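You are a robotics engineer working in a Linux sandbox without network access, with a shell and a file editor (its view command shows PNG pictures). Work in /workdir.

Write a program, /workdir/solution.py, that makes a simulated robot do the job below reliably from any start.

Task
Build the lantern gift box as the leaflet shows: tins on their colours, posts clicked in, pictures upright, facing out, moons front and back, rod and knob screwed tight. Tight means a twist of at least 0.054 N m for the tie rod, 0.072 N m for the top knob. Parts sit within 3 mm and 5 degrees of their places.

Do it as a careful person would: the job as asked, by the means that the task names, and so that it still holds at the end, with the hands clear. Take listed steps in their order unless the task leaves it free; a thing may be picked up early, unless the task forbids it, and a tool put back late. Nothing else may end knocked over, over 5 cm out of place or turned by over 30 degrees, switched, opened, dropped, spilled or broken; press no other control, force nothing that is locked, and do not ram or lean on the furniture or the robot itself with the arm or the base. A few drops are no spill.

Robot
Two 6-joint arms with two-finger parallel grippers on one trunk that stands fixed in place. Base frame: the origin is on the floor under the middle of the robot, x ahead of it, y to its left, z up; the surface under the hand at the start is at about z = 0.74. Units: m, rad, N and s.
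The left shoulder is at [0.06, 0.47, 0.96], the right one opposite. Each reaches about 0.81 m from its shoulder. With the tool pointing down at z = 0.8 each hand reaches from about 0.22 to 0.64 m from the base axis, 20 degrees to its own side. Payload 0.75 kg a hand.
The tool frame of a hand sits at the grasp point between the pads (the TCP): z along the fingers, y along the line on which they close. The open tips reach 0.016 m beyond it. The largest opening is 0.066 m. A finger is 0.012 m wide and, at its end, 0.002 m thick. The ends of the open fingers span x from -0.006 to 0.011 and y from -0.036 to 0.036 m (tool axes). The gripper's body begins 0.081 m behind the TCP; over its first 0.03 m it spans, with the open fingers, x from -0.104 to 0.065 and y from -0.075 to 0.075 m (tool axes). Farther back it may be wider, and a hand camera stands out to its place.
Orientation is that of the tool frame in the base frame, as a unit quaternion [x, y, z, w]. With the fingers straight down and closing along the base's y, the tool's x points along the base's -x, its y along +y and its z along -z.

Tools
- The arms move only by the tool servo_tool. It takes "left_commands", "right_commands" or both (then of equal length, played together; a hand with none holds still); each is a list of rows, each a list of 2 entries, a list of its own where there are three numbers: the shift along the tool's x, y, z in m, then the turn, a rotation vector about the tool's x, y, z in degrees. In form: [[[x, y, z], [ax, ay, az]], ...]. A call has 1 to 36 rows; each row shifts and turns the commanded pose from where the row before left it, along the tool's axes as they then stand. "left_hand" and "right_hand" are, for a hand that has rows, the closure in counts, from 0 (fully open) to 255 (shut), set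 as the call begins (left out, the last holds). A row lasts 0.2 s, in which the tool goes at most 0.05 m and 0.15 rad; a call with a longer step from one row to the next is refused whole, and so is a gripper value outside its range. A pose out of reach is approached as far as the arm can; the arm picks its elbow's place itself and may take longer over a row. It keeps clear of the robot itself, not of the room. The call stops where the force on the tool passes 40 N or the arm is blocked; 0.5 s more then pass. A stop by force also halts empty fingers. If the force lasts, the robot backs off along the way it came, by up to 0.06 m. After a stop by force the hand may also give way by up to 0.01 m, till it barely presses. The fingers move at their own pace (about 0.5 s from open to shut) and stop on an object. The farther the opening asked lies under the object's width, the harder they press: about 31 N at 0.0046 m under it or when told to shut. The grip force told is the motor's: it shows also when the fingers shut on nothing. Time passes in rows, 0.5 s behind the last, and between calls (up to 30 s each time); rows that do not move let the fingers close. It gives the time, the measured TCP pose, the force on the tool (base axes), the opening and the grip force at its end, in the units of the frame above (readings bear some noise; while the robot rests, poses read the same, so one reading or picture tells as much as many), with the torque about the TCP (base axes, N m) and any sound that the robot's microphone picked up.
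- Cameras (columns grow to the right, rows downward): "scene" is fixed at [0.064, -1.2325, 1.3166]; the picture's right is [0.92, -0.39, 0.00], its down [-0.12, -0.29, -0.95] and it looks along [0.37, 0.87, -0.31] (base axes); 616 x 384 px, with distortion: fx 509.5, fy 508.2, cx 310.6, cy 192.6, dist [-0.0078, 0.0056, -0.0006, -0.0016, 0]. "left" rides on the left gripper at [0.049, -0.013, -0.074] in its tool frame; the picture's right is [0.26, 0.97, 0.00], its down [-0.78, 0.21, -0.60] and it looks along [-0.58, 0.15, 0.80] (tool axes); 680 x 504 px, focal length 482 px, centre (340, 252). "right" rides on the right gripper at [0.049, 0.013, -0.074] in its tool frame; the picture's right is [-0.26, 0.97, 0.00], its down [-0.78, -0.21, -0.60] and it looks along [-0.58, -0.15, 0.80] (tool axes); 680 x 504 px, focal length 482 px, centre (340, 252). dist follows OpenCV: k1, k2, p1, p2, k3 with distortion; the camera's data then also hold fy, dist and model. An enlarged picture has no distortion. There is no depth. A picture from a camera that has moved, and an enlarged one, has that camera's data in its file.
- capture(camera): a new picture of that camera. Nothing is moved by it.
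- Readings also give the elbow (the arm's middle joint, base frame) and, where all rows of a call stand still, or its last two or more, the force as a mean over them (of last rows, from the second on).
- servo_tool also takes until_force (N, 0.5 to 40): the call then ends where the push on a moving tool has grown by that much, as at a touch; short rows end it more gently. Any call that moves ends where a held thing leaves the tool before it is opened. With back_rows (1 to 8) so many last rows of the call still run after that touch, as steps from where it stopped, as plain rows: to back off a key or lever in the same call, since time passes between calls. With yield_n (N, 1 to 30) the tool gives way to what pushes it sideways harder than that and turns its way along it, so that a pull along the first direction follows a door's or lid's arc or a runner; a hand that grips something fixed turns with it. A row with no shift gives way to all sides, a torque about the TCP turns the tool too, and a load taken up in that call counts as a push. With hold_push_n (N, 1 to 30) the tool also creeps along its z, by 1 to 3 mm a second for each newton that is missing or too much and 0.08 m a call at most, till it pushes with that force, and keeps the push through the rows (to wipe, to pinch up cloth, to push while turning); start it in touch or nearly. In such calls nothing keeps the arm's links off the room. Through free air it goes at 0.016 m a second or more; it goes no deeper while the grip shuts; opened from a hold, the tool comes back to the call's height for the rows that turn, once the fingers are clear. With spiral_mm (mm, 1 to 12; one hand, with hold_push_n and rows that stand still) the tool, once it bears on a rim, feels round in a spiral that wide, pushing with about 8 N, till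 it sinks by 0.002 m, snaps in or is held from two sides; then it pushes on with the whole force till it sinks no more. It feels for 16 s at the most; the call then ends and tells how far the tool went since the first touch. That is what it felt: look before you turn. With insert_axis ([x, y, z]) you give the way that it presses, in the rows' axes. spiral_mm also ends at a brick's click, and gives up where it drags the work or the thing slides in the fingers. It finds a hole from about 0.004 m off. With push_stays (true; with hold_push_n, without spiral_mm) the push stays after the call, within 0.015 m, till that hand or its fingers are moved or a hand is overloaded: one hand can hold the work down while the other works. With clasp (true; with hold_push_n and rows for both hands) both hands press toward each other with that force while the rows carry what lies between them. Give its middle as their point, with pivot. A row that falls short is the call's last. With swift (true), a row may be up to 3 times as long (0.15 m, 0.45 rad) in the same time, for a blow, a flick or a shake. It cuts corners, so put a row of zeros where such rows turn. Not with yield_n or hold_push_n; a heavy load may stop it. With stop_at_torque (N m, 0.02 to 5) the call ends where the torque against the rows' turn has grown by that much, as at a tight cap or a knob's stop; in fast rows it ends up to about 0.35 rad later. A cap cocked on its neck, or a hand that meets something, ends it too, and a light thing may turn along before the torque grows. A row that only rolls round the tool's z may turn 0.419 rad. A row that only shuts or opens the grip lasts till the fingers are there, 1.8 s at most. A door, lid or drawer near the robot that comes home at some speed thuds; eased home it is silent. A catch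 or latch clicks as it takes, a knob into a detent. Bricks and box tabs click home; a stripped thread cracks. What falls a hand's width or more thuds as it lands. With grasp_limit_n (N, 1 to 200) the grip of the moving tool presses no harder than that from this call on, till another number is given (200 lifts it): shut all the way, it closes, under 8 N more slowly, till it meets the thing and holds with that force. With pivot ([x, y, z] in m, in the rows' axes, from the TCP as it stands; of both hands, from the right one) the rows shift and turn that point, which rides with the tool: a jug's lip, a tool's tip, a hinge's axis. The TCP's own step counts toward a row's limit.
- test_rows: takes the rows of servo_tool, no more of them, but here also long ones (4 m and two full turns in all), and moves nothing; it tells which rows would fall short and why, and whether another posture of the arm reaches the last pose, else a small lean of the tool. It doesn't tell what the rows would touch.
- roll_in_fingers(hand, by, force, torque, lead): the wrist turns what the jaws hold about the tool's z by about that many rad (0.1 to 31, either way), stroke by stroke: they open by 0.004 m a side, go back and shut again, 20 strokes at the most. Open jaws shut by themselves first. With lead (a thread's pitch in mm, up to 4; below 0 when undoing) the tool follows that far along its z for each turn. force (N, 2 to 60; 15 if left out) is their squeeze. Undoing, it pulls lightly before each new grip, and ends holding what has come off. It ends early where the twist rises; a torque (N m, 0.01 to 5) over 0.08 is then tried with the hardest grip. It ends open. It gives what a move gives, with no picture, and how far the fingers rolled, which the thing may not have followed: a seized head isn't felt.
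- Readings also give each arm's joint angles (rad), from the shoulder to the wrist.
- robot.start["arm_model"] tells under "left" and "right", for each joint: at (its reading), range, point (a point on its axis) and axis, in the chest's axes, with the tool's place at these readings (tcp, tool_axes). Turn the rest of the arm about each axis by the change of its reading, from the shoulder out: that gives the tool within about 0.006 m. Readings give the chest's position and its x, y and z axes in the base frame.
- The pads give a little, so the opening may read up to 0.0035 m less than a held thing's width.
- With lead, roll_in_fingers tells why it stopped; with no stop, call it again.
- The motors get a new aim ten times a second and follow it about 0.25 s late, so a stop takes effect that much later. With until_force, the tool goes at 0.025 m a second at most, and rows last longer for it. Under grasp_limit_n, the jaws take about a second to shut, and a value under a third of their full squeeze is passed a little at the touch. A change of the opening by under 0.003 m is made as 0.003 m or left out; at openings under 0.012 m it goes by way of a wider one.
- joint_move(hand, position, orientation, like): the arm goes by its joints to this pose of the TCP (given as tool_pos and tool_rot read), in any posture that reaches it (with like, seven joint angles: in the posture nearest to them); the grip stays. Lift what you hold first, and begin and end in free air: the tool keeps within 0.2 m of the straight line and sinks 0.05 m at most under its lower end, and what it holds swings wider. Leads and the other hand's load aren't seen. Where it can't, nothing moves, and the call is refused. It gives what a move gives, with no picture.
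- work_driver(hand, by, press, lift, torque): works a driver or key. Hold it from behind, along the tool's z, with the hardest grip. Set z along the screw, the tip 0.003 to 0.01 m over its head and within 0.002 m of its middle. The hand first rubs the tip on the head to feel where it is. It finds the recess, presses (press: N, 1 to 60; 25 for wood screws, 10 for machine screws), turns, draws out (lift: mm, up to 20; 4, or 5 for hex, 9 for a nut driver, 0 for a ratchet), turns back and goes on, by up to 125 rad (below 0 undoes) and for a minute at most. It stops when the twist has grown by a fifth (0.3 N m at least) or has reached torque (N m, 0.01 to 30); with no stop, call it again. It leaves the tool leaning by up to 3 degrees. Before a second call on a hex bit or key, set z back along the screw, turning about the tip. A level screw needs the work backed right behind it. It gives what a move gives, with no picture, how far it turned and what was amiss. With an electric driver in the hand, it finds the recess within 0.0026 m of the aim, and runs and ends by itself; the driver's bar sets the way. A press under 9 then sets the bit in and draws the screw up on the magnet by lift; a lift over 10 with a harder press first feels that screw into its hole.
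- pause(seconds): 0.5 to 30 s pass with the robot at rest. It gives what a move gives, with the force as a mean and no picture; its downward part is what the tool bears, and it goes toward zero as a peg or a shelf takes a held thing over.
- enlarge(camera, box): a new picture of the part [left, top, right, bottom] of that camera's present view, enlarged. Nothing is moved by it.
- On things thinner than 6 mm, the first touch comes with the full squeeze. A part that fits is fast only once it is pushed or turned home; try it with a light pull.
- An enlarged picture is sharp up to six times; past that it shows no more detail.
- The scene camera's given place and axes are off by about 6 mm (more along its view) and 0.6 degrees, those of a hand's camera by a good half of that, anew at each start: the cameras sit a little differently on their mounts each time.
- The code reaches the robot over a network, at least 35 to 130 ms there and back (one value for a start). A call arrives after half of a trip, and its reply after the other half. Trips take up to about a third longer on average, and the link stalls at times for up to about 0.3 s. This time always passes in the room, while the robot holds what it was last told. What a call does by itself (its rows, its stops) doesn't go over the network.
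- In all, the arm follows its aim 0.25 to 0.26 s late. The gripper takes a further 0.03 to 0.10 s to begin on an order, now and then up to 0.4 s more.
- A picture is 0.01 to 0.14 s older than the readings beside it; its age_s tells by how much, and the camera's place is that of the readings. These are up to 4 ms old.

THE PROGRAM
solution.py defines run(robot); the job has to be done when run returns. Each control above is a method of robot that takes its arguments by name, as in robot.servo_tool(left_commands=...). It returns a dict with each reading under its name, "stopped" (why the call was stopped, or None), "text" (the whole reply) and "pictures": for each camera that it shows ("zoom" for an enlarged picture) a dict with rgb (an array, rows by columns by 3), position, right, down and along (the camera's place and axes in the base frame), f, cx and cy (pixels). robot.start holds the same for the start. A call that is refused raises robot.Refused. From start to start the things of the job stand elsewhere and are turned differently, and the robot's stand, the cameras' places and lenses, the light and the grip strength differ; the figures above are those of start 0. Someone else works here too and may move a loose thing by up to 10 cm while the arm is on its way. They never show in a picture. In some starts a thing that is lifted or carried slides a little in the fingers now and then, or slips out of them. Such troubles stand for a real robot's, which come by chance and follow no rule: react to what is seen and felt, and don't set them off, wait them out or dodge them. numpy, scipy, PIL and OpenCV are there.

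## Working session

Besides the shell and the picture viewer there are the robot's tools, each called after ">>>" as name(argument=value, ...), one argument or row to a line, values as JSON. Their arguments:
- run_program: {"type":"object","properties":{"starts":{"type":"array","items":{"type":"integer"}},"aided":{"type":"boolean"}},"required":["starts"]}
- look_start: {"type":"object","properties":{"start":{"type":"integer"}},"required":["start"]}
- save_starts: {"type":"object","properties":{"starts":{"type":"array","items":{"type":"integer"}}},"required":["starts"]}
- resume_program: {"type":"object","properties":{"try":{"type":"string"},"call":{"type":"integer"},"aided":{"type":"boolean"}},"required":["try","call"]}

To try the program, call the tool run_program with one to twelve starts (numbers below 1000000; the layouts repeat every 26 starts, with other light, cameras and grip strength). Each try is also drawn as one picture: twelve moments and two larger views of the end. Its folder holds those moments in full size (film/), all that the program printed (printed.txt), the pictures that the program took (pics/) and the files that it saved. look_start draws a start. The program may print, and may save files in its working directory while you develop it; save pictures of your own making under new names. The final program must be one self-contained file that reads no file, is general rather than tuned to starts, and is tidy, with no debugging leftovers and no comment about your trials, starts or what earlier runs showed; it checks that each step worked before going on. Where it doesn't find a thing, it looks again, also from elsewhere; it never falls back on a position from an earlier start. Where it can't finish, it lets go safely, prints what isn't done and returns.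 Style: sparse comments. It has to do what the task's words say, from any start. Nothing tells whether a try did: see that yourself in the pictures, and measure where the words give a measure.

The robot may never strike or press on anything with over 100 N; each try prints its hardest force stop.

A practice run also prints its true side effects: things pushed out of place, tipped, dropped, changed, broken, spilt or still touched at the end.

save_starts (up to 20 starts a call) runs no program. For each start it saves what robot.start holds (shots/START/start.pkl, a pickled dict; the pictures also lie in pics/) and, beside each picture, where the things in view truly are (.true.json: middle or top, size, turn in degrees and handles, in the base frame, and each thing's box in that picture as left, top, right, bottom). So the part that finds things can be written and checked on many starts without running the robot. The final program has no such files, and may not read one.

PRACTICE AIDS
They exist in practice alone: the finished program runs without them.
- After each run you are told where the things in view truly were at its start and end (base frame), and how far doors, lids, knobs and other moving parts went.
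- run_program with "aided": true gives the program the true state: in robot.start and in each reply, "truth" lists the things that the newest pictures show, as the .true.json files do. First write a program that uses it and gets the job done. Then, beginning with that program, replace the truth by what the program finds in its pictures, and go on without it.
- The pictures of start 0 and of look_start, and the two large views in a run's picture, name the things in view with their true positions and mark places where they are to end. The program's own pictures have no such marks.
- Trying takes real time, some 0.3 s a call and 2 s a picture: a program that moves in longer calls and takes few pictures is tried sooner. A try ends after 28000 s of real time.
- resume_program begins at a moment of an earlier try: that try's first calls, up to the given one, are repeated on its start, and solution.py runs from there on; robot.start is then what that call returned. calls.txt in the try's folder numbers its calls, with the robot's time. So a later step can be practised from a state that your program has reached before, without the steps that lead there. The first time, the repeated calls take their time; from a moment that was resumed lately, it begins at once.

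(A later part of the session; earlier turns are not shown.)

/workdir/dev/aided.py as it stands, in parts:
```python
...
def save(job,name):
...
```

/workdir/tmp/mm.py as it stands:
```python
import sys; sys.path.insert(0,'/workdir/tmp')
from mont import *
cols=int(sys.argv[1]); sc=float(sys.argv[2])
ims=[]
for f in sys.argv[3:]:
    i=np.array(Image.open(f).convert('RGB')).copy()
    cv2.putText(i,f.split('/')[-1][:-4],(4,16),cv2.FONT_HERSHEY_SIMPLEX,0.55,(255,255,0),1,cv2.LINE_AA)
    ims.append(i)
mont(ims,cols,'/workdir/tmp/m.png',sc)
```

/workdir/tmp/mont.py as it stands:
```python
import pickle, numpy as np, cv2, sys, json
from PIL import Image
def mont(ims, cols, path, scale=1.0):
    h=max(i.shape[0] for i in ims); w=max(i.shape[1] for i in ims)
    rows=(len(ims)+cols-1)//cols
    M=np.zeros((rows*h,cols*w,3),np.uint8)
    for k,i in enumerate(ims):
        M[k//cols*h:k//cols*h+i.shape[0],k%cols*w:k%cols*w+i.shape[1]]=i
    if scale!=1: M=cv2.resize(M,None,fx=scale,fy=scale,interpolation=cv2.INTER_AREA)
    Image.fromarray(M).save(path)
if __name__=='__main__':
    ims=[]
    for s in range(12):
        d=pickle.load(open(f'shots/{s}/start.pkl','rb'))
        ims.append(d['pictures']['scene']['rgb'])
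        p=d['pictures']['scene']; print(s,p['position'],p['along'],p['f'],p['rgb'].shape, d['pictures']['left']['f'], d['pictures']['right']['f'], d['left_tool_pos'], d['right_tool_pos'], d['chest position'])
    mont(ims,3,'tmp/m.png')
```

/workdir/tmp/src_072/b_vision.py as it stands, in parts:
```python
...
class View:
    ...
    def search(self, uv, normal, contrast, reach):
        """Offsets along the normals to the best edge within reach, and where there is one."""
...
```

```bash
cd /workdir; for s in $(seq 175 186); do echo "== $s"; grep -hE "RETRY|STOP|Stopped|CRASH" runs/074_start$s/log.txt runs/074_start$s/printed.txt | sort -u | cut -c1-230; done; python tmp/mm.py 4 0.6 runs/074_start*/film/11*; tail -12 runs/074_start179/log.txt | cut -c1-200
```

```text
== 175
[24] RETRY the base isn't where it was ['survey_base:1601', 'calibrate:1565']
[517] RETRY the panel isn't where it was ['place_panel:2602', 'take:2114', 'grasp:2095', 'confirm:1670']
== 176
[285] RETRY the rod has slid in the fingers ['place_rod:2425', 'mind:2189']
== 177
[24] RETRY the base isn't where it was ['survey_base:1601', 'calibrate:1565']
[572] RETRY a panel doesn't find its grooves ['place_panel:2620', 'slot_panel:2466']
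== 178
== 179
[571] RETRY the panel has slid in the fingers ['place_panel:2620', 'slot_panel:2461', 'mind:2189']
== 180
[279] RETRY the post doesn't go in ['place_post:2317', 'lead_in:2289']
== 181
[731] RETRY the small roof isn't between the fingers ['place_roof:2675', 'hold:2127', 'take:2114', 'grasp:2104']
== 182
== 183
[513] RETRY the panel isn't where it was ['place_panel:2602', 'take:2114', 'grasp:2095', 'confirm:1670']
== 184
[298] RETRY the post doesn't go in ['place_post:2317', 'lead_in:2289']
== 185
[727] RETRY the knob isn't where it was ['place_knob:2740', 'stand_knob:2724', 'take:2114', 'grasp:2095', 'confirm:1670']
[764] RETRY the knob isn't where it was ['place_knob:2742']
== 186
[62] RETRY the base isn't where it was ['place_base:2049', 'slide:2003', 'confirm:1670']
[774]     right servo_tool STOP stopped in row 6 (right hand): the held thing left the tool; the commanded pose is now the measured one 
[774] RETRY the knob slipped from the fingers ['place_knob:2749', 'hold:2127', 'take:2117', 'lift:1030', 'follow:993', 'send:969', 'call:960']
[966]    confirm rack (271, 1.0) [-0.53  1.59  0.63  0.13  0.02  0.02]
[967]       settle 1 [ 0.17 -0.88  0.53] [ 0.    0.19 -0.24]
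[968]       settle 0 [ 1.36 -1.43  0.01] [ 0.13  0.09 -0.39]
[969] pinch 0.0248 [-0.67  0.83  5.67]
[970] dragged None [-10.01   3.4    3.13] [8.13 0.66 2.43] [-0.09 -0.85 -0.56]
[971] dragged None [-10.82   4.62   2.1 ] [ 2.14 -0.21  2.44] [-0.11 -0.81 -0.63]
[975]    viewpoint 0.95 False [[ 0.57 -0.19 -0.8 ]
 [ 0.29  0.24  1.13]]
[977]    sight left rack 438 1.0 [ 0.1  -1.69  0.4   0.01  0.03 -0.24]
[977]    rack at [526.07 160.14 740.45] 1.7156521291676063 for [527.85 157.46] -0.17430010252171566
[977] SAVED step21 real 1804
[983] END real 1806 [1012.  119.] cpu 225
```

View /workdir/tmp/m.png

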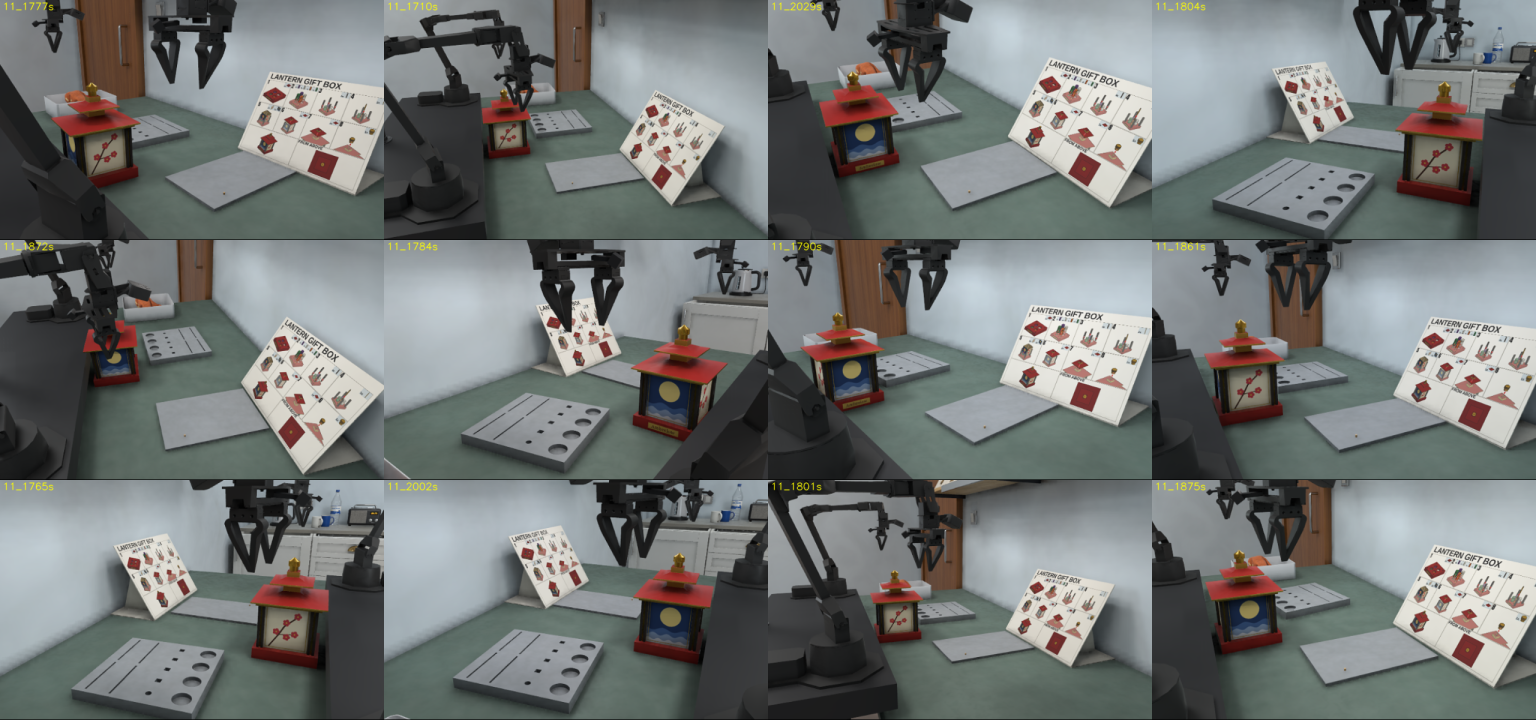

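```bash
cd /workdir; grep -E "seated knob" runs/074_start*/log.txt | cut -c1-170; cat > tmp/tw.py <<'E'
import sys,re,glob,numpy as np
for f in sorted(glob.glob(f'runs/{sys.argv[1]}_start*/log.txt')):
    out=[];tw=[];turn=0
    for l in open(f):
        m=re.search(r'turned ([\d.\-]+) .*\[(.*)\]',l)
        if m:
            turn=float(m.group(1))
            if m.group(2).strip(): tw.append((turn,float(m.group(2))))
        if 'seated rod' in l or 'seated knob' in l:
            t=np.array(tw); out.append(f"{l.split()[2]} n={len(t)} turn={turn} last4={t[-4:,1].round(2).tolist()} max={t[:,1].max():.2f}"); tw=[]
    print(f[5:17],' | '.join(out))
E
python tmp/tw.py 074
```

```text
runs/074_start175/log.txt:[855]    seated knob (44, 0.63) [-0.36  0.21 -0.62 -0.04 -0.05 -0.  ] [-0.56  0.23  0.07 -0.14  0.03  0.06]
runs/074_start176/log.txt:[847]    seated knob (20, 0.36) [-0.22 -0.11 -0.25  0.03 -0.08 -0.  ] [ 1.58 -0.3   0.47 -0.11  0.04 -0.2 ]
runs/074_start177/log.txt:[1037]    seated knob (39, 0.57) [ 0.12  0.4  -0.21 -0.25  0.06  0.  ] [-2.64 -0.18 -1.6   0.13 -0.02 -0.42]
runs/074_start178/log.txt:[924]    seated knob (34, 0.62) [ 0.06  0.59 -0.22 -0.19  0.03 -0.  ] [ 0.35 -0.32 -0.21  0.06  0.03  0.13]
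runs/074_start179/log.txt:[962]    seated knob (33, 0.59) [-0.08 -0.1  -0.16  0.14 -0.02  0.  ] [ 0.12  0.25 -0.58  0.05  0.02 -1.13]
runs/074_start180/log.txt:[918]    seated knob (28, 0.47) [-0.11 -0.18  0.   -0.04  0.01  0.  ] [-0.48  0.79  0.34 -0.1  -0.03 -0.3 ]
runs/074_start181/log.txt:[937]    seated knob (54, 0.86) [-0.39 -0.14 -0.72 -0.05 -0.07  0.  ] [ 0.16  0.61  0.29  0.03 -0.12 -0.27]
runs/074_start182/log.txt:[973]    seated knob (47, 0.72) [ 0.37 -0.09 -0.45 -0.06  0.04 -0.  ] [ 0.42 -0.71  0.75 -0.03  0.1  -0.01]
runs/074_start183/log.txt:[864]    seated knob (35, 0.61) [ 0.35  0.24  0.28 -0.16  0.09 -0.  ] [ 1.09 -1.65  0.48 -0.01  0.09  0.14]
runs/074_start184/log.txt:[1022]    seated knob (23, 0.38) [-0.17 -0.16 -0.08  0.    0.03  0.  ] [ 0.58  0.6   0.27 -0.11  0.03 -0.18]
runs/074_start185/log.txt:[927]    seated knob (33, 0.52) [-0.05  0.28 -0.11 -0.08 -0.06  0.  ] [-1.33 -0.35 -1.3  -0.04 -0.04 -1.25]
runs/074_start186/log.txt:[973]    seated knob (33, 0.57) [ 0.08 -0.2  -0.03  0.14 -0.04 -0.  ] [ 0.84 -0.82  0.38 -0.13  0.01 -0.08]
074_start175 rod n=8 turn=38.53 last4=[0.03, 0.08, 0.21, 0.12] max=0.21 | knob n=11 turn=43.82 last4=[0.02, 0.14, 0.08, 0.18] max=0.18
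074_start176 rod n=9 turn=38.97 last4=[0.06, 0.1, 0.1, 0.09] max=0.10 | knob n=14 turn=45.17 last4=[0.08, 0.11, 0.07, 0.12] max=0.14
074_start177 rod n=13 turn=40.75 last4=[0.0, 0.03, 0.05, 0.11] max=0.15 | knob n=10 turn=43.39 last4=[0.03, -0.01, 0.12, 0.1] max=0.17
074_start178 rod n=12 turn=40.29 last4=[0.07, 0.02, 0.06, 0.11] max=0.14 | knob n=12 turn=44.28 last4=[0.05, 0.19, 0.21, 0.19] max=0.21
074_start179 rod n=10 turn=39.42 last4=[0.09, 0.07, 0.09, 0.11] max=0.11 | knob n=7 turn=42.08 last4=[0.04, -0.01, 0.11, 0.15] max=0.15
074_start180 rod n=9 turn=38.98 last4=[0.06, 0.19, 0.13, 0.13] max=0.19 | knob n=11 turn=43.85 last4=[0.02, 0.1, 0.02, 0.15] max=0.15
074_start181 rod n=15 turn=41.62 last4=[0.01, 0.09, 0.03, 0.08] max=0.12 | knob n=7 turn=42.07 last4=[-0.02, 0.1, 0.1, 0.13] max=0.13
074_start182 rod n=29 turn=47.8 last4=[0.01, 0.04, 0.07, 0.1] max=0.13 | knob n=12 turn=44.28 last4=[0.08, 0.16, 0.09, 0.16] max=0.16
074_start183 rod n=9 turn=38.97 last4=[0.06, 0.17, 0.16, 0.1] max=0.17 | knob n=11 turn=43.84 last4=[0.1, 0.07, 0.09, 0.22] max=0.22
074_start184 rod n=12 turn=40.26 last4=[0.02, 0.02, 0.09, 0.12] max=0.12 | knob n=9 turn=42.94 last4=[0.12, 0.0, 0.1, 0.12] max=0.12
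074_start185 rod n=9 turn=38.98 last4=[0.13, 0.14, 0.03, 0.08] max=0.14 | knob n=9 turn=42.94 last4=[0.08, 0.18, 0.14, 0.16] max=0.18
074_start186 rod n=13 turn=40.76 last4=[0.02, 0.03, 0.08, 0.16] max=0.16 | knob n=15 turn=45.61 last4=[0.06, 0.09, 0.09, 0.12] max=0.13
```

View /workdir/runs/074_start179/film.png

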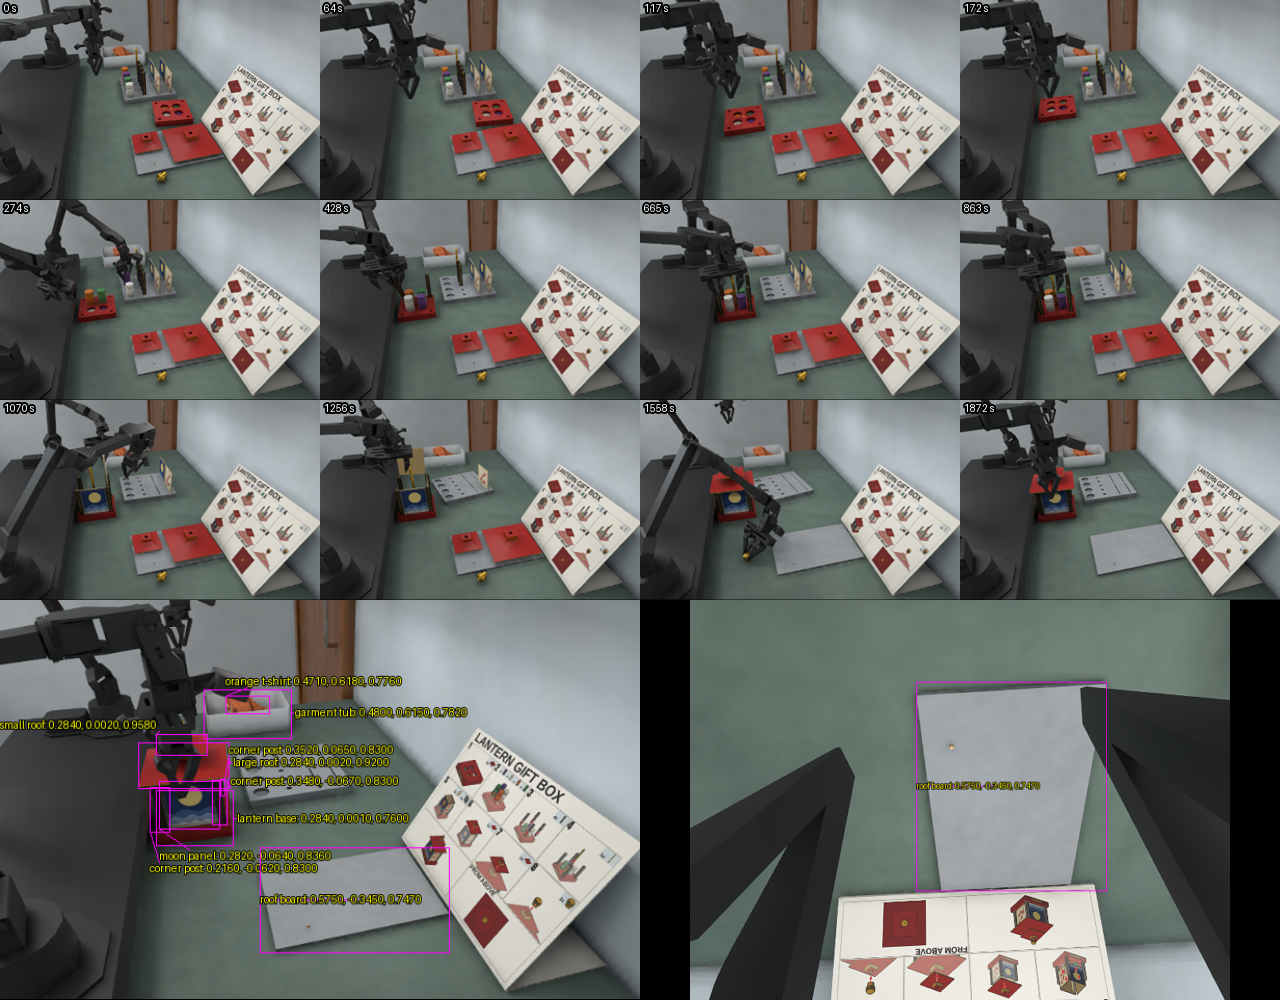

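```bash
cd /workdir; for s in 182 181 177; do echo == $s; grep -E "turned|seated rod" runs/074_start$s/log.txt | sed '/seated rod/q' | awk '{printf "%s %s %s %s%s; ", $3,$4,$5,$6,$7} END{print ""}'; done
```

```text
== 182
3.85 0.1 0.011 []; 9.22 0.08 0.011 []; 14.59 0.09 0.011 []; 19.96 0.08 0.011 []; 25.34 0.1 0.0106 []; 30.72 0.11 0.011 []; 34.99 0.13 0.0106 []; 35.43 0.11 0.011 [0.01]; 35.87 0.13 0.011 [0.03]; 36.32 0.08 0.011 [-0.02]; 36.77 0.13 0.011 [0.03]; 37.21 0.09 0.011 [-0.01]; 37.66 0.14 0.011 [0.04]; 38.11 0.14 0.011 [0.04]; 38.54 0.23 0.0106 [0.13]; 38.99 0.16 0.011 [0.06]; 39.44 0.12 0.011 [0.02]; 39.87 0.1 0.011 [0.]; 40.31 0.14 0.011 [0.04]; 40.76 0.14 0.011 [0.04]; 41.2 0.16 0.011 [0.06]; 41.65 0.14 0.011 [0.04]; 42.09 0.16 0.011 [0.06]; 42.52 0.19 0.011 [0.09]; 42.97 0.15 0.011 [0.05]; 43.39 0.16 0.011 [0.06]; 43.84 0.16 0.011 [0.06]; 44.28 0.07 0.0106 [-0.03]; 44.71 0.13 0.011 [0.03]; 45.15 0.18 0.011 [0.08]; 45.59 0.17 0.011 [0.07]; 46.03 0.09 0.011 [-0.01]; 46.47 0.11 0.011 [0.01]; 46.91 0.14 0.011 [0.04]; 47.35 0.17 0.011 [0.07]; 47.8 0.2 0.011 [0.1]; rod (143, 0.92) [0.06; 
== 181
3.81 0.09 0.011 []; 9.2 0.1 0.0109 []; 14.59 0.11 0.0109 []; 19.97 0.11 0.0109 []; 25.35 0.11 0.0109 []; 30.74 0.1 0.0109 []; 34.99 0.07 0.0109 []; 35.43 0.12 0.0109 [0.02]; 35.87 0.13 0.0109 [0.03]; 36.31 0.11 0.0109 [0.01]; 36.76 0.12 0.0109 [0.02]; 37.2 0.07 0.0109 [-0.03]; 37.64 0.12 0.0109 [0.02]; 38.08 0.22 0.0109 [0.12]; 38.52 0.17 0.0109 [0.07]; 38.96 0.15 0.0109 [0.05]; 39.4 0.1 0.011 [0.]; 39.84 0.12 0.0062 [0.02]; 40.29 0.11 0.0082 [0.01]; 40.73 0.19 0.0109 [0.09]; 41.17 0.13 0.0109 [0.03]; 41.62 0.18 0.011 [0.08]; rod (137, 0.83) [0.13; 
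== 177
3.82 0.12 0.0107 []; 9.22 0.13 0.0107 []; 14.58 0.14 0.0107 []; 19.95 0.1 0.0107 []; 25.33 0.07 0.0107 []; 30.72 0.07 0.0107 []; 35.0 0.08 0.0107 []; 35.44 0.11 0.0107 [0.01]; 35.88 0.07 0.0107 [-0.03]; 36.32 0.1 0.0107 [0.]; 36.76 0.11 0.0107 [0.01]; 37.2 0.13 0.0107 [0.03]; 37.65 0.15 0.0107 [0.05]; 38.09 0.25 0.0107 [0.15]; 38.53 0.22 0.0107 [0.12]; 38.97 0.16 0.0107 [0.06]; 39.42 0.1 0.0107 [0.]; 39.86 0.13 0.01 [0.03]; 40.3 0.15 0.0105 [0.05]; 40.75 0.21 0.0107 [0.11]; rod (144, 0.9) [-0.0.01; 
```

```bash
cd /workdir; cat > tmp/tw2.py <<'E'
import sys,re,glob,numpy as np
np.set_printoptions(precision=2,suppress=True,linewidth=220)
R={'rod':[],'knob':[]}
for run in sys.argv[1:]:
  for f in sorted(glob.glob(f'runs/{run}_start*/log.txt')):
    tw=[]
    for l in open(f):
        m=re.search(r'turned ([\d.\-]+) ([\d.\-e]+) ([\d.\-e]+) \[(.*)\]',l)
        if m: tw.append((float(m.group(1)),float(m.group(2)),float(m.group(3)),bool(m.group(4).strip())))
        if ('seated rod' in l or 'seated knob' in l) and tw:
            R[l.split()[2]].append((f[5:17],np.array(tw))); tw=[]
for k,v in R.items():
    print(k, 'free', np.mean([t[t[:,3]==0,1].mean() for _,t in v]).round(3), np.mean([t[t[:,3]==0,1].std(ddof=1) for _,t in v]).round(3), 'sd of means',np.std([t[t[:,3]==0,1].mean() for _,t in v]).round(3))
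    for n,t in v:
        s=t[t[:,3]==1]; print(n,' '.join(f'{100*(x-.1):3.0f}' for x in s[:,1]))
E
python tmp/tw2.py 068 072 074
```

```text
rod free 0.086 0.021 sd of means 0.011
068_start127  -2   1  -3   1   1   5   5   5   6  14  16
068_start128   1   2   1  -3   1   4  10   3   3   5   3   8
068_start129   2   1   1   1   1   8   2   6   9
068_start130   2   3   0  -1   0   2  12  20
068_start132   0  -1   6   2   0   3  10   6   2   3   6   9
068_start133  -2   0  -2  -2  -1   3   6   7
068_start134  -1  -3  -5   0  -6   6   5   3  -1   8
068_start135  -2   2   0  -3   0   2   9   3   6  -1   9  12
068_start136  -3   0   1  -1   0   3   3   7   7
068_start137  -2   0  -2   2   1   7   1   7
068_start138  -4  -3  -2   0  -1   4   7   6   0  -2   4   2   8   0
072_start151  -4   4   1  -1   3   4  10  10
072_start152  -3  -2  -4  -2  -1   4  13   7   6   0   0   5  11   1  -1   0  12  15
072_start153   0   3  -3   0   2   9   0   7  10
072_start154  -1   0   0   1  -1   3   9   9
072_start155   2   0   0   3   3  11   6   9
072_start156   2   3   1   3   1   1   8   8
072_start157  -4  -5  -4  -3  -4   3   5   9
072_start158   0  -2   1  -2   6   1  10   9
072_start159  -3  -1   0  -5   0  -3   7   6
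072_start160  -1   1   2   2  -5   3   8  -1   6
072_start161   4   0  -3  -1  -3   9  17
072_start162  -2  -1  -2   0  -6   8   2   1   5
074_start175   0  -4  -3  -3   1   6  19  10
074_start176   2   0   0  -1  -2   6  10  10   9
074_start177   1  -3   0   1   3   5  15  12   6   0   3   5  11
074_start178  -2  -2   2   1   2   4  12   7   5   0   4   9
074_start179   3  -1   0  -1   0   4   6   4   6   8
074_start180  -1   0  -2  -1  -6   4  17  11  11
074_start181   2   3   1   2  -3   2  12   7   5   0   2   1   9   3   8
074_start182   1   3  -2   3  -1   4   4  13   6   2   0   4   4   6   4   6   9   5   6   6  -3   3   8   7  -1   1   4   7  10
074_start183  -5   1  -2  -1  -2   3  14  13   7
074_start184   0   2  -2   0   0   8   8  -2   2   2   9  12
074_start185  -4  -6  -1  -5  -2   9  10  -1   4
074_start186  -1   0   2   0  -3   2  13   2   2   0   1   6  14
knob free 0.084 0.024 sd of means 0.015
068_start127   0  -1   0  -2  13   5  -1   4  14
068_start128   0  -1  -4  -4   0   6  -1   1  11  12
068_start130   4   0   1  -1   0   0  17   2   2  15
068_start132  -1   0   3   6  -3  -1   4   8  17
068_start133  -2  -3  -3  -4  -3   0   5  -3  13  14
068_start134  -2   5   1  -1   0  14   9
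068_start135  -1   0  -4  -4  -3  -2  14  13
068_start136   2   1   0  11   1   4   6   7   4  17
068_start137  -3  -4  16  -1   0   2   4  -3  11  -2  10   9
068_start138   0  16   0   7   5  18
072_start151   1   1   3   1   8   4   8  15  13
072_start152   1   0   1  -1  13  -3  11
072_start153  -2  -5  -1   5   1  12  12
072_start154  -3   3   5   1   1  -3  12   2  10
072_start155  -6  -5  -3  -2  -9  -4   1   7   7
072_start156  -2   2   2   2   3  18  10
072_start157  -6  -5  -3  -4   9  10
072_start158   2   0  -1   0   5   2   3   7  18   9
072_start159  -4   0  -3  -1   3  -4  -4  13   1  10
072_start160   0   2   3   0  -2  10  10
072_start161  -1   1  -1  -3  12   0  -2  -4  19   4  11
072_start162   0   4  10  -3  10
074_start175   0   1  -4  -2   1  -3  15   2  14   8  17
074_start176   3   2   2   2   2   8   1  16   7  11  10  13   9  14
074_start177   2   2   4  17   3  -1   3  -1  12  10
074_start178   1   3   1   0   0   6  -1   3   3  17  19  17
074_start179   1   9  -5   2  -3   9  13
074_start180   2   0   0   9   1   0  -5   0   8   0  13
074_start181  -2   4   0  -4   7   8  11
074_start182   1   2  -1  -4   2  13   5   0   7  15   8  15
074_start183  -4   0   1   0   0   9  -6   6   3   5  18
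074_start184   0  -2  -3   2   0  13   1  11  13
074_start185  -4  -2  -2   1   1   6  16  12  14
074_start186   3   1   0   3  -5   1   0   1   9  -1  12   5   8   8  11
```

```bash
cd /workdir; ls start0/pics; python -c "
from PIL import Image
im=Image.open('start0/pics/000_scene.png'); print(im.size); im.resize((im.width*2,im.height*2),Image.LANCZOS).save('tmp/s0.png')"
```

```text
000_left.json
000_left.png
000_right.json
000_right.png
000_scene.json
000_scene.png
(616, 384)
```

View /workdir/tmp/s0.png

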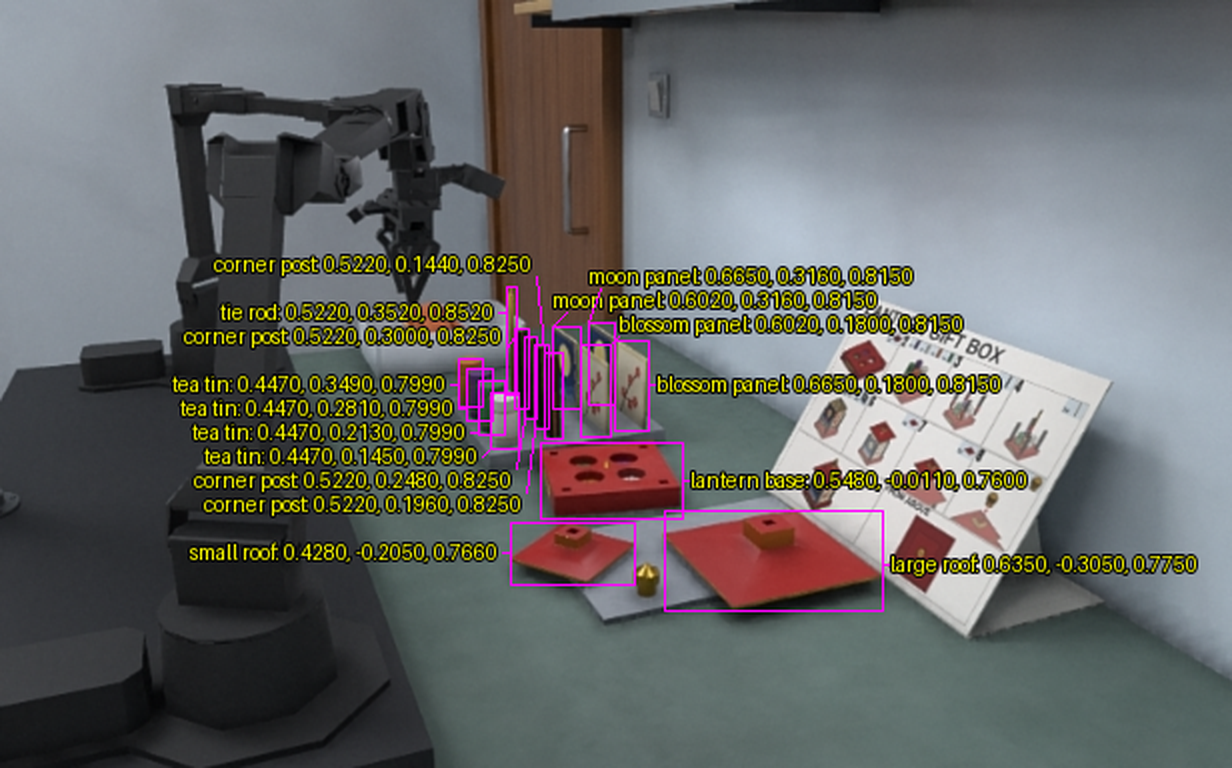

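```bash
cd /workdir; cp -r src tmp/src_074; cat build.py; cat src/a_geom.py src/c_parts.py
```

```text
import sys,glob,re
final='final' in sys.argv
parts=[open(f).read().rstrip('\n')+'\n' for f in sorted(glob.glob('src/*.py'))]
s='\n\n'.join(parts)
if final:
    s=''.join(l for l in s.splitlines(True) if not l.rstrip().endswith('#dbg'))
else:
    s+='\n\n'+open('dev/dbg.py').read()
    for f in sys.argv[1:]: s+='\n\n'+open(f).read()
open('solution.py','w').write(s)
compile(s,'solution.py','exec')
"""Builds the lantern gift box with two soft arms, guided by edge models fitted to the hand cameras' pictures."""
import functools
import itertools

import cv2
import numpy as np
from scipy.spatial import ConvexHull
from scipy.spatial.transform import Rotation

MM = 1e-3
DEG = np.pi / 180
EX, EY, EZ = np.eye(3)


class Trouble(Exception):
    pass


class NoView(Trouble):
    pass


class NoGrip(Trouble):
    pass


class Missing(Trouble):
    def __init__(self, body, what="isn't where it was"):
        super().__init__(f"the {body.name} {what}")
        self.body = body


# ---------------------------------------------------------------- geometry

def unit(v):
    v = np.asarray(v, float)
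    return v / np.maximum(np.linalg.norm(v, axis=-1, keepdims=True), 1e-12)


def norm(v):
    return float(np.linalg.norm(v))


def rot(v):
    return cv2.Rodrigues(np.asarray(v, float))[0]


def rotvec(R):
    return Rotation.from_matrix(R[:3, :3]).as_rotvec()


def frame(p=(0, 0, 0), R=None):
    T = np.eye(4)
    T[:3, 3] = p
    if R is not None:
        T[:3, :3] = R
    return T


def level(x, y, z, yaw=0.0):
    return frame((x, y, z), rot(EZ * yaw))


def inv(T):
    return frame(-T[:3, :3].T @ T[:3, 3], T[:3, :3].T)


def apply(T, P):
    return np.asarray(P, float) @ T[:3, :3].T + T[:3, 3]


def twist(x):
    return frame(x[:3], rot(x[3:]))


def untwist(T):
    return np.r_[T[:3, 3], rotvec(T)]


def rigid(T):
    return twist(untwist(T))


def shifted(T, d):
    return frame(T[:3, 3] + d, T[:3, :3])


def yaw_of(T):
    return float(np.arctan2(T[1, 0] - T[0, 1], T[0, 0] + T[1, 1]))


def wrap(a, period=2 * np.pi):
    return (a + period / 2) % period - period / 2


def angle(a, b):
    return float(np.arccos(np.clip(unit(a) @ unit(b), -1, 1)))


def swing(a, b):
    """The least rotation that takes direction a to b."""
    return rot(unit(np.cross(a, b)) * angle(a, b))


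def turn_about(axis, a, b):
    """The angle about an axis that takes a toward b."""
    return float(np.arctan2(axis @ np.cross(a, b), a @ b - (axis @ a) * (axis @ b)))


def belly_down(T):
    """Rolls a pose about its z till its x points as far down as it can."""
    return T @ frame(R=rot(EZ * turn_about(T[:3, 2], T[:3, 0], -EZ)))


def adjoint(T):
    """Carries twists given in the frame T over to the frame that T is given in."""
    R = T[:3, :3]
    return np.block([[R, np.cross(T[:3, 3], R.T).T], [np.zeros((3, 3)), R]])


def spread(shift, turn):
    return np.r_[np.broadcast_to(shift, 3) * MM, np.broadcast_to(turn, 3) * DEG]


def aim(heading, tilt=0.0, roll=0.0):
    """Tool axes: fingers down, then tilted out toward the heading, then rolled."""
    return rot(EZ * heading) @ rot(-EY * tilt) @ np.diag([-1.0, 1.0, -1.0]) @ rot(EZ * roll)


def blend(A, B, s):
    return frame(A[:3, 3] + s * (B[:3, 3] - A[:3, 3]), A[:3, :3] @ rot(s * rotvec(A[:3, :3].T @ B[:3, :3])))
# ---------------------------------------------------------------- the kit and the grippers (mm)

TABLE, STAND, BOX_TOP = 0.74, 0.833, 0.925
FEET = 0.002  # under the base (m)
CORNERS = ((1, 1), (-1, 1), (-1, -1), (1, -1))
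DECK, WELL, WELL_DEPTH, SOCKET, STUD = 30.0, 29.0, 14.0, 66.0, 9.5
TIN_HEIGHT, POST_HEIGHT, TENON, ROD_HEIGHT, PANEL_HEIGHT = 84.0, 144.0, 14.0, 214.0, 128.0
KNOB_HEIGHT, KNOB_SEAT, RACK_TOP, TRAY_TOP = 35.5, 204.0, 27.0, 9.0
PANEL_HALF = 0.0622  # mean of half its width and half its height (m)
KNOB_MIDDLE = EZ * 0.02  # of its head (m)
FINGERTIP = np.array([0.0033, 0.0, 0.0141])  # in the tool frame (m)
# half width of eaves and skirt, height of eaves, half width, foot and top of the collar
LARGE_ROOF, SMALL_ROOF = (93.9, 81.2, 8.2, 21.8, 29.9, 52.0), (53.8, 28.9, 5.3, 15.8, 21.0, 35.1)
BLOSSOMS = ((-2.25, 38.7), (-22.5, 48.65), (24.6, 51.0), (0.0, 78.85), (-26.9, 99.15))
TIN_SLOTS = [(-75, y, 17) for y in (-102, -34, 34, 102)]
POST_SLOTS = [(0, y, 13) for y in (-104, -52, 0, 52)]
ROD_SLOT = (0, 104, 5)
PANEL_SLOTS = [(x, y, 11) for x in (80, 140) for y in (-68, 68)]


def square(half, z, x=0.0, y=0.0):
    return [(x + a * half, y + b * half, z) for a, b in CORNERS]


def quarters():
    return [rot(EZ * k * np.pi / 2) for k in range(4)]


def ring(half, z, n=4):
    return [R @ (half, t, z) for R in quarters() for t in np.linspace(-half, half, n, endpoint=False)]


def column(z0, z1, n):
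    return [(0, 0, z) for z in np.linspace(z0, z1, n)]


def base_shape():
    S = Shape().box((-85, -85, 0), (85, 85, DECK))
    S.mark("red", ring(78, DECK) + ring(55, DECK, 2)).mark("red", ring(100, DECK / 2), -1)
    S.mark("red", square(WELL, DECK - WELL_DEPTH), -3).mark("vivid", square(WELL, DECK - WELL_DEPTH), 6)
    S.outline(square(85, DECK), EZ, RED)
    for R in quarters():
        S.line(R @ (85, -85, 0), R @ (85, 85, 0), EZ, R @ EX, contrast=RED)
        S.line(R @ (85, 85, 0), R @ (85, 85, DECK), R @ (-1, -1, 0), R @ EX, R @ EY, RED)
    for a, b in CORNERS:
        S.outline(square(6.25, DECK, a * SOCKET, b * SOCKET), EZ, RED, hole=True)
        S.circle(np.array([a * WELL, b * WELL, DECK]), 20.73, RED, hole=True)
    S.bore("tin", square(WELL, DECK - WELL_DEPTH), DECK, 21).bore("post", square(SOCKET, DECK - TENON), DECK, 9)
    return S.lathe([(3, DECK), (3, DECK + 8), (2, DECK + 9)], GOLD)


def rack_shape():
    S = Shape().box((-110, -140, 0), (170, 140, RACK_TOP), ANY)
    for x, y, _ in TIN_SLOTS:
        S.circle(np.array([x, y, RACK_TOP]), 21.5, ANY, hole=True)
    S.bore("tin", TIN_SLOTS, RACK_TOP, 21.5).bore("post", POST_SLOTS, RACK_TOP, 9).bore("rod", [ROD_SLOT], RACK_TOP, 7)
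    return S.bore("panel", PANEL_SLOTS, RACK_TOP, 3, 121)


def tin_shape():
    S = Shape().lathe([(20, 0.4), (20, TIN_HEIGHT - 0.4)], ANY).mark("vivid", square(9, TIN_HEIGHT) + column(40, 60, 2))
    S.circle(EZ * (TIN_HEIGHT - 0.4), 19.7, ANY, rim=True)
    S.circle(EZ * 0.4, 19.7, ANY, normal=-EZ, rim=True)
    return S.band(20.1, 21.2, 23.4).band(20.1, 63.3, 65.5)


def post_shape():
    S = Shape().box((-8.87, -8.87, TENON), (8.87, 8.87, POST_HEIGHT - 0.15), DARK)
    S.box((-5.87, -5.87, 0.15), (5.87, 5.87, TENON), GOLD).mark("dark", column(50, 130, 6))
    for R in quarters():
        S.line(R @ (5.25, -2.4, POST_HEIGHT), R @ (5.25, 2.4, POST_HEIGHT), R @ -EX, EZ, contrast=GOLD)
        for s in (-1, 1):
            S.line(R @ (2.4, 2.4 * s, POST_HEIGHT), R @ (5.25, 2.4 * s, POST_HEIGHT), R @ EY * -s, EZ, contrast=GOLD)
            S.line(R @ (8.9, 2.35 * s, TENON + 2), R @ (8.9, 2.35 * s, POST_HEIGHT - 2), R @ EY * -s, R @ (0.06, s, 0), R @ (-1, s, 0), GOLD)
    return S


def rod_shape():
    S = Shape().lathe([(5.9, 0), (5.9, 197.5), (3, 201.5)], ANY).lathe([(2.9, 201.5), (2.9, 212.5)], GOLD)
    S.circle(EZ * 0, 5.7, ANY, normal=-EZ, rim=True)
    S.circle(EZ * (ROD_HEIGHT - 0.5), 2, GOLD, rim=True)
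    return S.mark("gold", column(50, 190, 8))


def panel_shape(picture=None):
    S = Shape().box((-1.5, -60.4, 0), (1.5, 60.4, PANEL_HEIGHT), ANY)

    def arc(y, z, r, angles, contrast):
        out = np.c_[0 * angles, np.cos(angles * DEG), np.sin(angles * DEG)]
        S.samples((-1.5, y, z) + r * out, np.cross(EX, out), -out, -EX, ANY, contrast)
    for s in (-1, 1):
        S.line((-1.5, 56.3 * s, 2), (-1.5, 56.3 * s, PANEL_HEIGHT - 2), EY * s, -EX, contrast=GOLD)
    if picture == "blossoms":
        for (y, z), petal in itertools.product(BLOSSOMS, range(36, 360, 72)):
            arc(y + 5.4 * np.cos(petal * DEG), z + 5.4 * np.sin(petal * DEG), 4.2, petal + np.linspace(-55, 55, 7), RED)
        return S
    if picture == "moon":
        arc(-2.25, 82.3, 27, np.arange(0, 360, 2), WARM)
    for half, margin, hole in ((53, 4.5, False), (51.3, 6.2, True)):
        S.outline([(-1.5, a * half, margin if b < 0 else PANEL_HEIGHT - margin) for a, b in CORNERS], -EX, WARM, hole)
    return S


def roof_shape(half, skirt, eave, collar, foot, top):
    S = Shape().solid(square(half, eave) + square(half, eave + 3.8) + square(collar, 0.7 * foot + 0.3 * eave))
    S.box((-collar, -collar, eave), (collar, collar, top)).box((-skirt, -skirt, 0), (skirt, skirt, eave))
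    for R in quarters():
        out = R @ EX
        S.line(R @ (half, -half, eave + 3.8), R @ (half, half, eave + 3.8), -out, EZ + 0.12 * out, contrast=RED)
        S.line(R @ (half, -half, eave), R @ (half, half, eave), EZ, out, contrast=WARM)
        S.line(R @ (collar, -collar, foot), R @ (collar, collar, foot), EZ, out, contrast=GOLD)
        S.line(R @ (collar, -collar, top), R @ (collar, collar, top), -EZ, out, contrast=GOLD)
        S.line(R @ (collar, collar, foot), R @ (collar, collar, top), R @ (-1, -1, 0), out, R @ EY, GOLD)
    S.outline(square(6.85, top), EZ, RED, hole=True)
    S.outline(square(half, eave), -EZ, RED)
    S.outline(square(skirt, 0), -EZ, GOLD)
    return S.mark("red", ring(half - 7, eave + 4) + ring(collar + 14, foot - 8, 2)).mark("red", ring(half + 9, eave), -1)


def knob_shape():
    S = Shape().lathe([(10.8, 0.2), (10.8, 13.6)], GOLD).lathe([(14.4, 13.6), (14.4, 26.2), (1.5, KNOB_HEIGHT)], GOLD)
    S.circle(EZ * 0.2, 10.8, GOLD, normal=-EZ, rim=True)
    S.circle(EZ * 13.6, 14.4, GOLD, normal=-EZ, rim=True)
    S.circle(EZ * 26.2, 14.4, GOLD, rim=True)
    return S.mark("gold", column(3, 30, 4) + square(6, 20)).mark("gold", ring(24, 17, 2) + column(-20, 54, 2), -0.6)


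@functools.lru_cache(None)
def hand_shape(opening):
    """Fingers and gripper body in the tool frame."""
    S = Shape()
    for s in (-1, 1):
        def at(*p):
            return (np.reshape(p, (-1, 3)) + [0, opening / 2, 0]) * [1, s, 1]
        A, B, C, E, F = at(8.2, -0.4, 14.1, -1.5, -0.4, 14.1, -20.85, 5, -38.5, 8.05, 2.35, 14.1, 18.6, 24.9, -38.5)
        S.solid(np.vstack([A, B, C, E, F, at(-1.5, 2.3, 14.1, 18.6, 5, -38.5, -20.8, 25, -38.5,
                                             -30, 8, -65, -30, 28, -65, 19, 8, -81, 19, 28, -81, -26, 8, -81, -26, 28, -81)]))
        S.solid(np.vstack([at(x, y, z) for y in (6, 28) for x, z in ((17, -38), (26, -44), (30, -53), (27, -63), (17, -67))]))
        for a, b, share in ((A, B, 1), (B, C, 0.6), (E, F, 0.5)):
            S.line(a, a + share * (b - a), (A + B + C + F) / 4 - a, 0.5 * EX - EZ, contrast=DARK)
    S.box((-24, -76, -103), (24, 76, -81)).box((-30, -32, -215), (40, 32, -103))
    return S.box((-105, -26, -145), (-30, 26, -86)).box((24, -22, -106), (62, 22, -88))


def camera_shape():
    return Shape().box((-9, -9, -19), (9, 9, -1))


def link_shape():
    return Shape().box((-35, -35, -25), (35, 35, 330))


def room_shape():
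    """The robot's stand, the leaflet with the wall behind it, and the end of the table that others use."""
    S = Shape().box((-300, -800, 786), (178, 800, 836)).box((750, -800, 600), (1000, 800, 1300))
    return S.box((280, 520, 600), (750, 900, 900))
```

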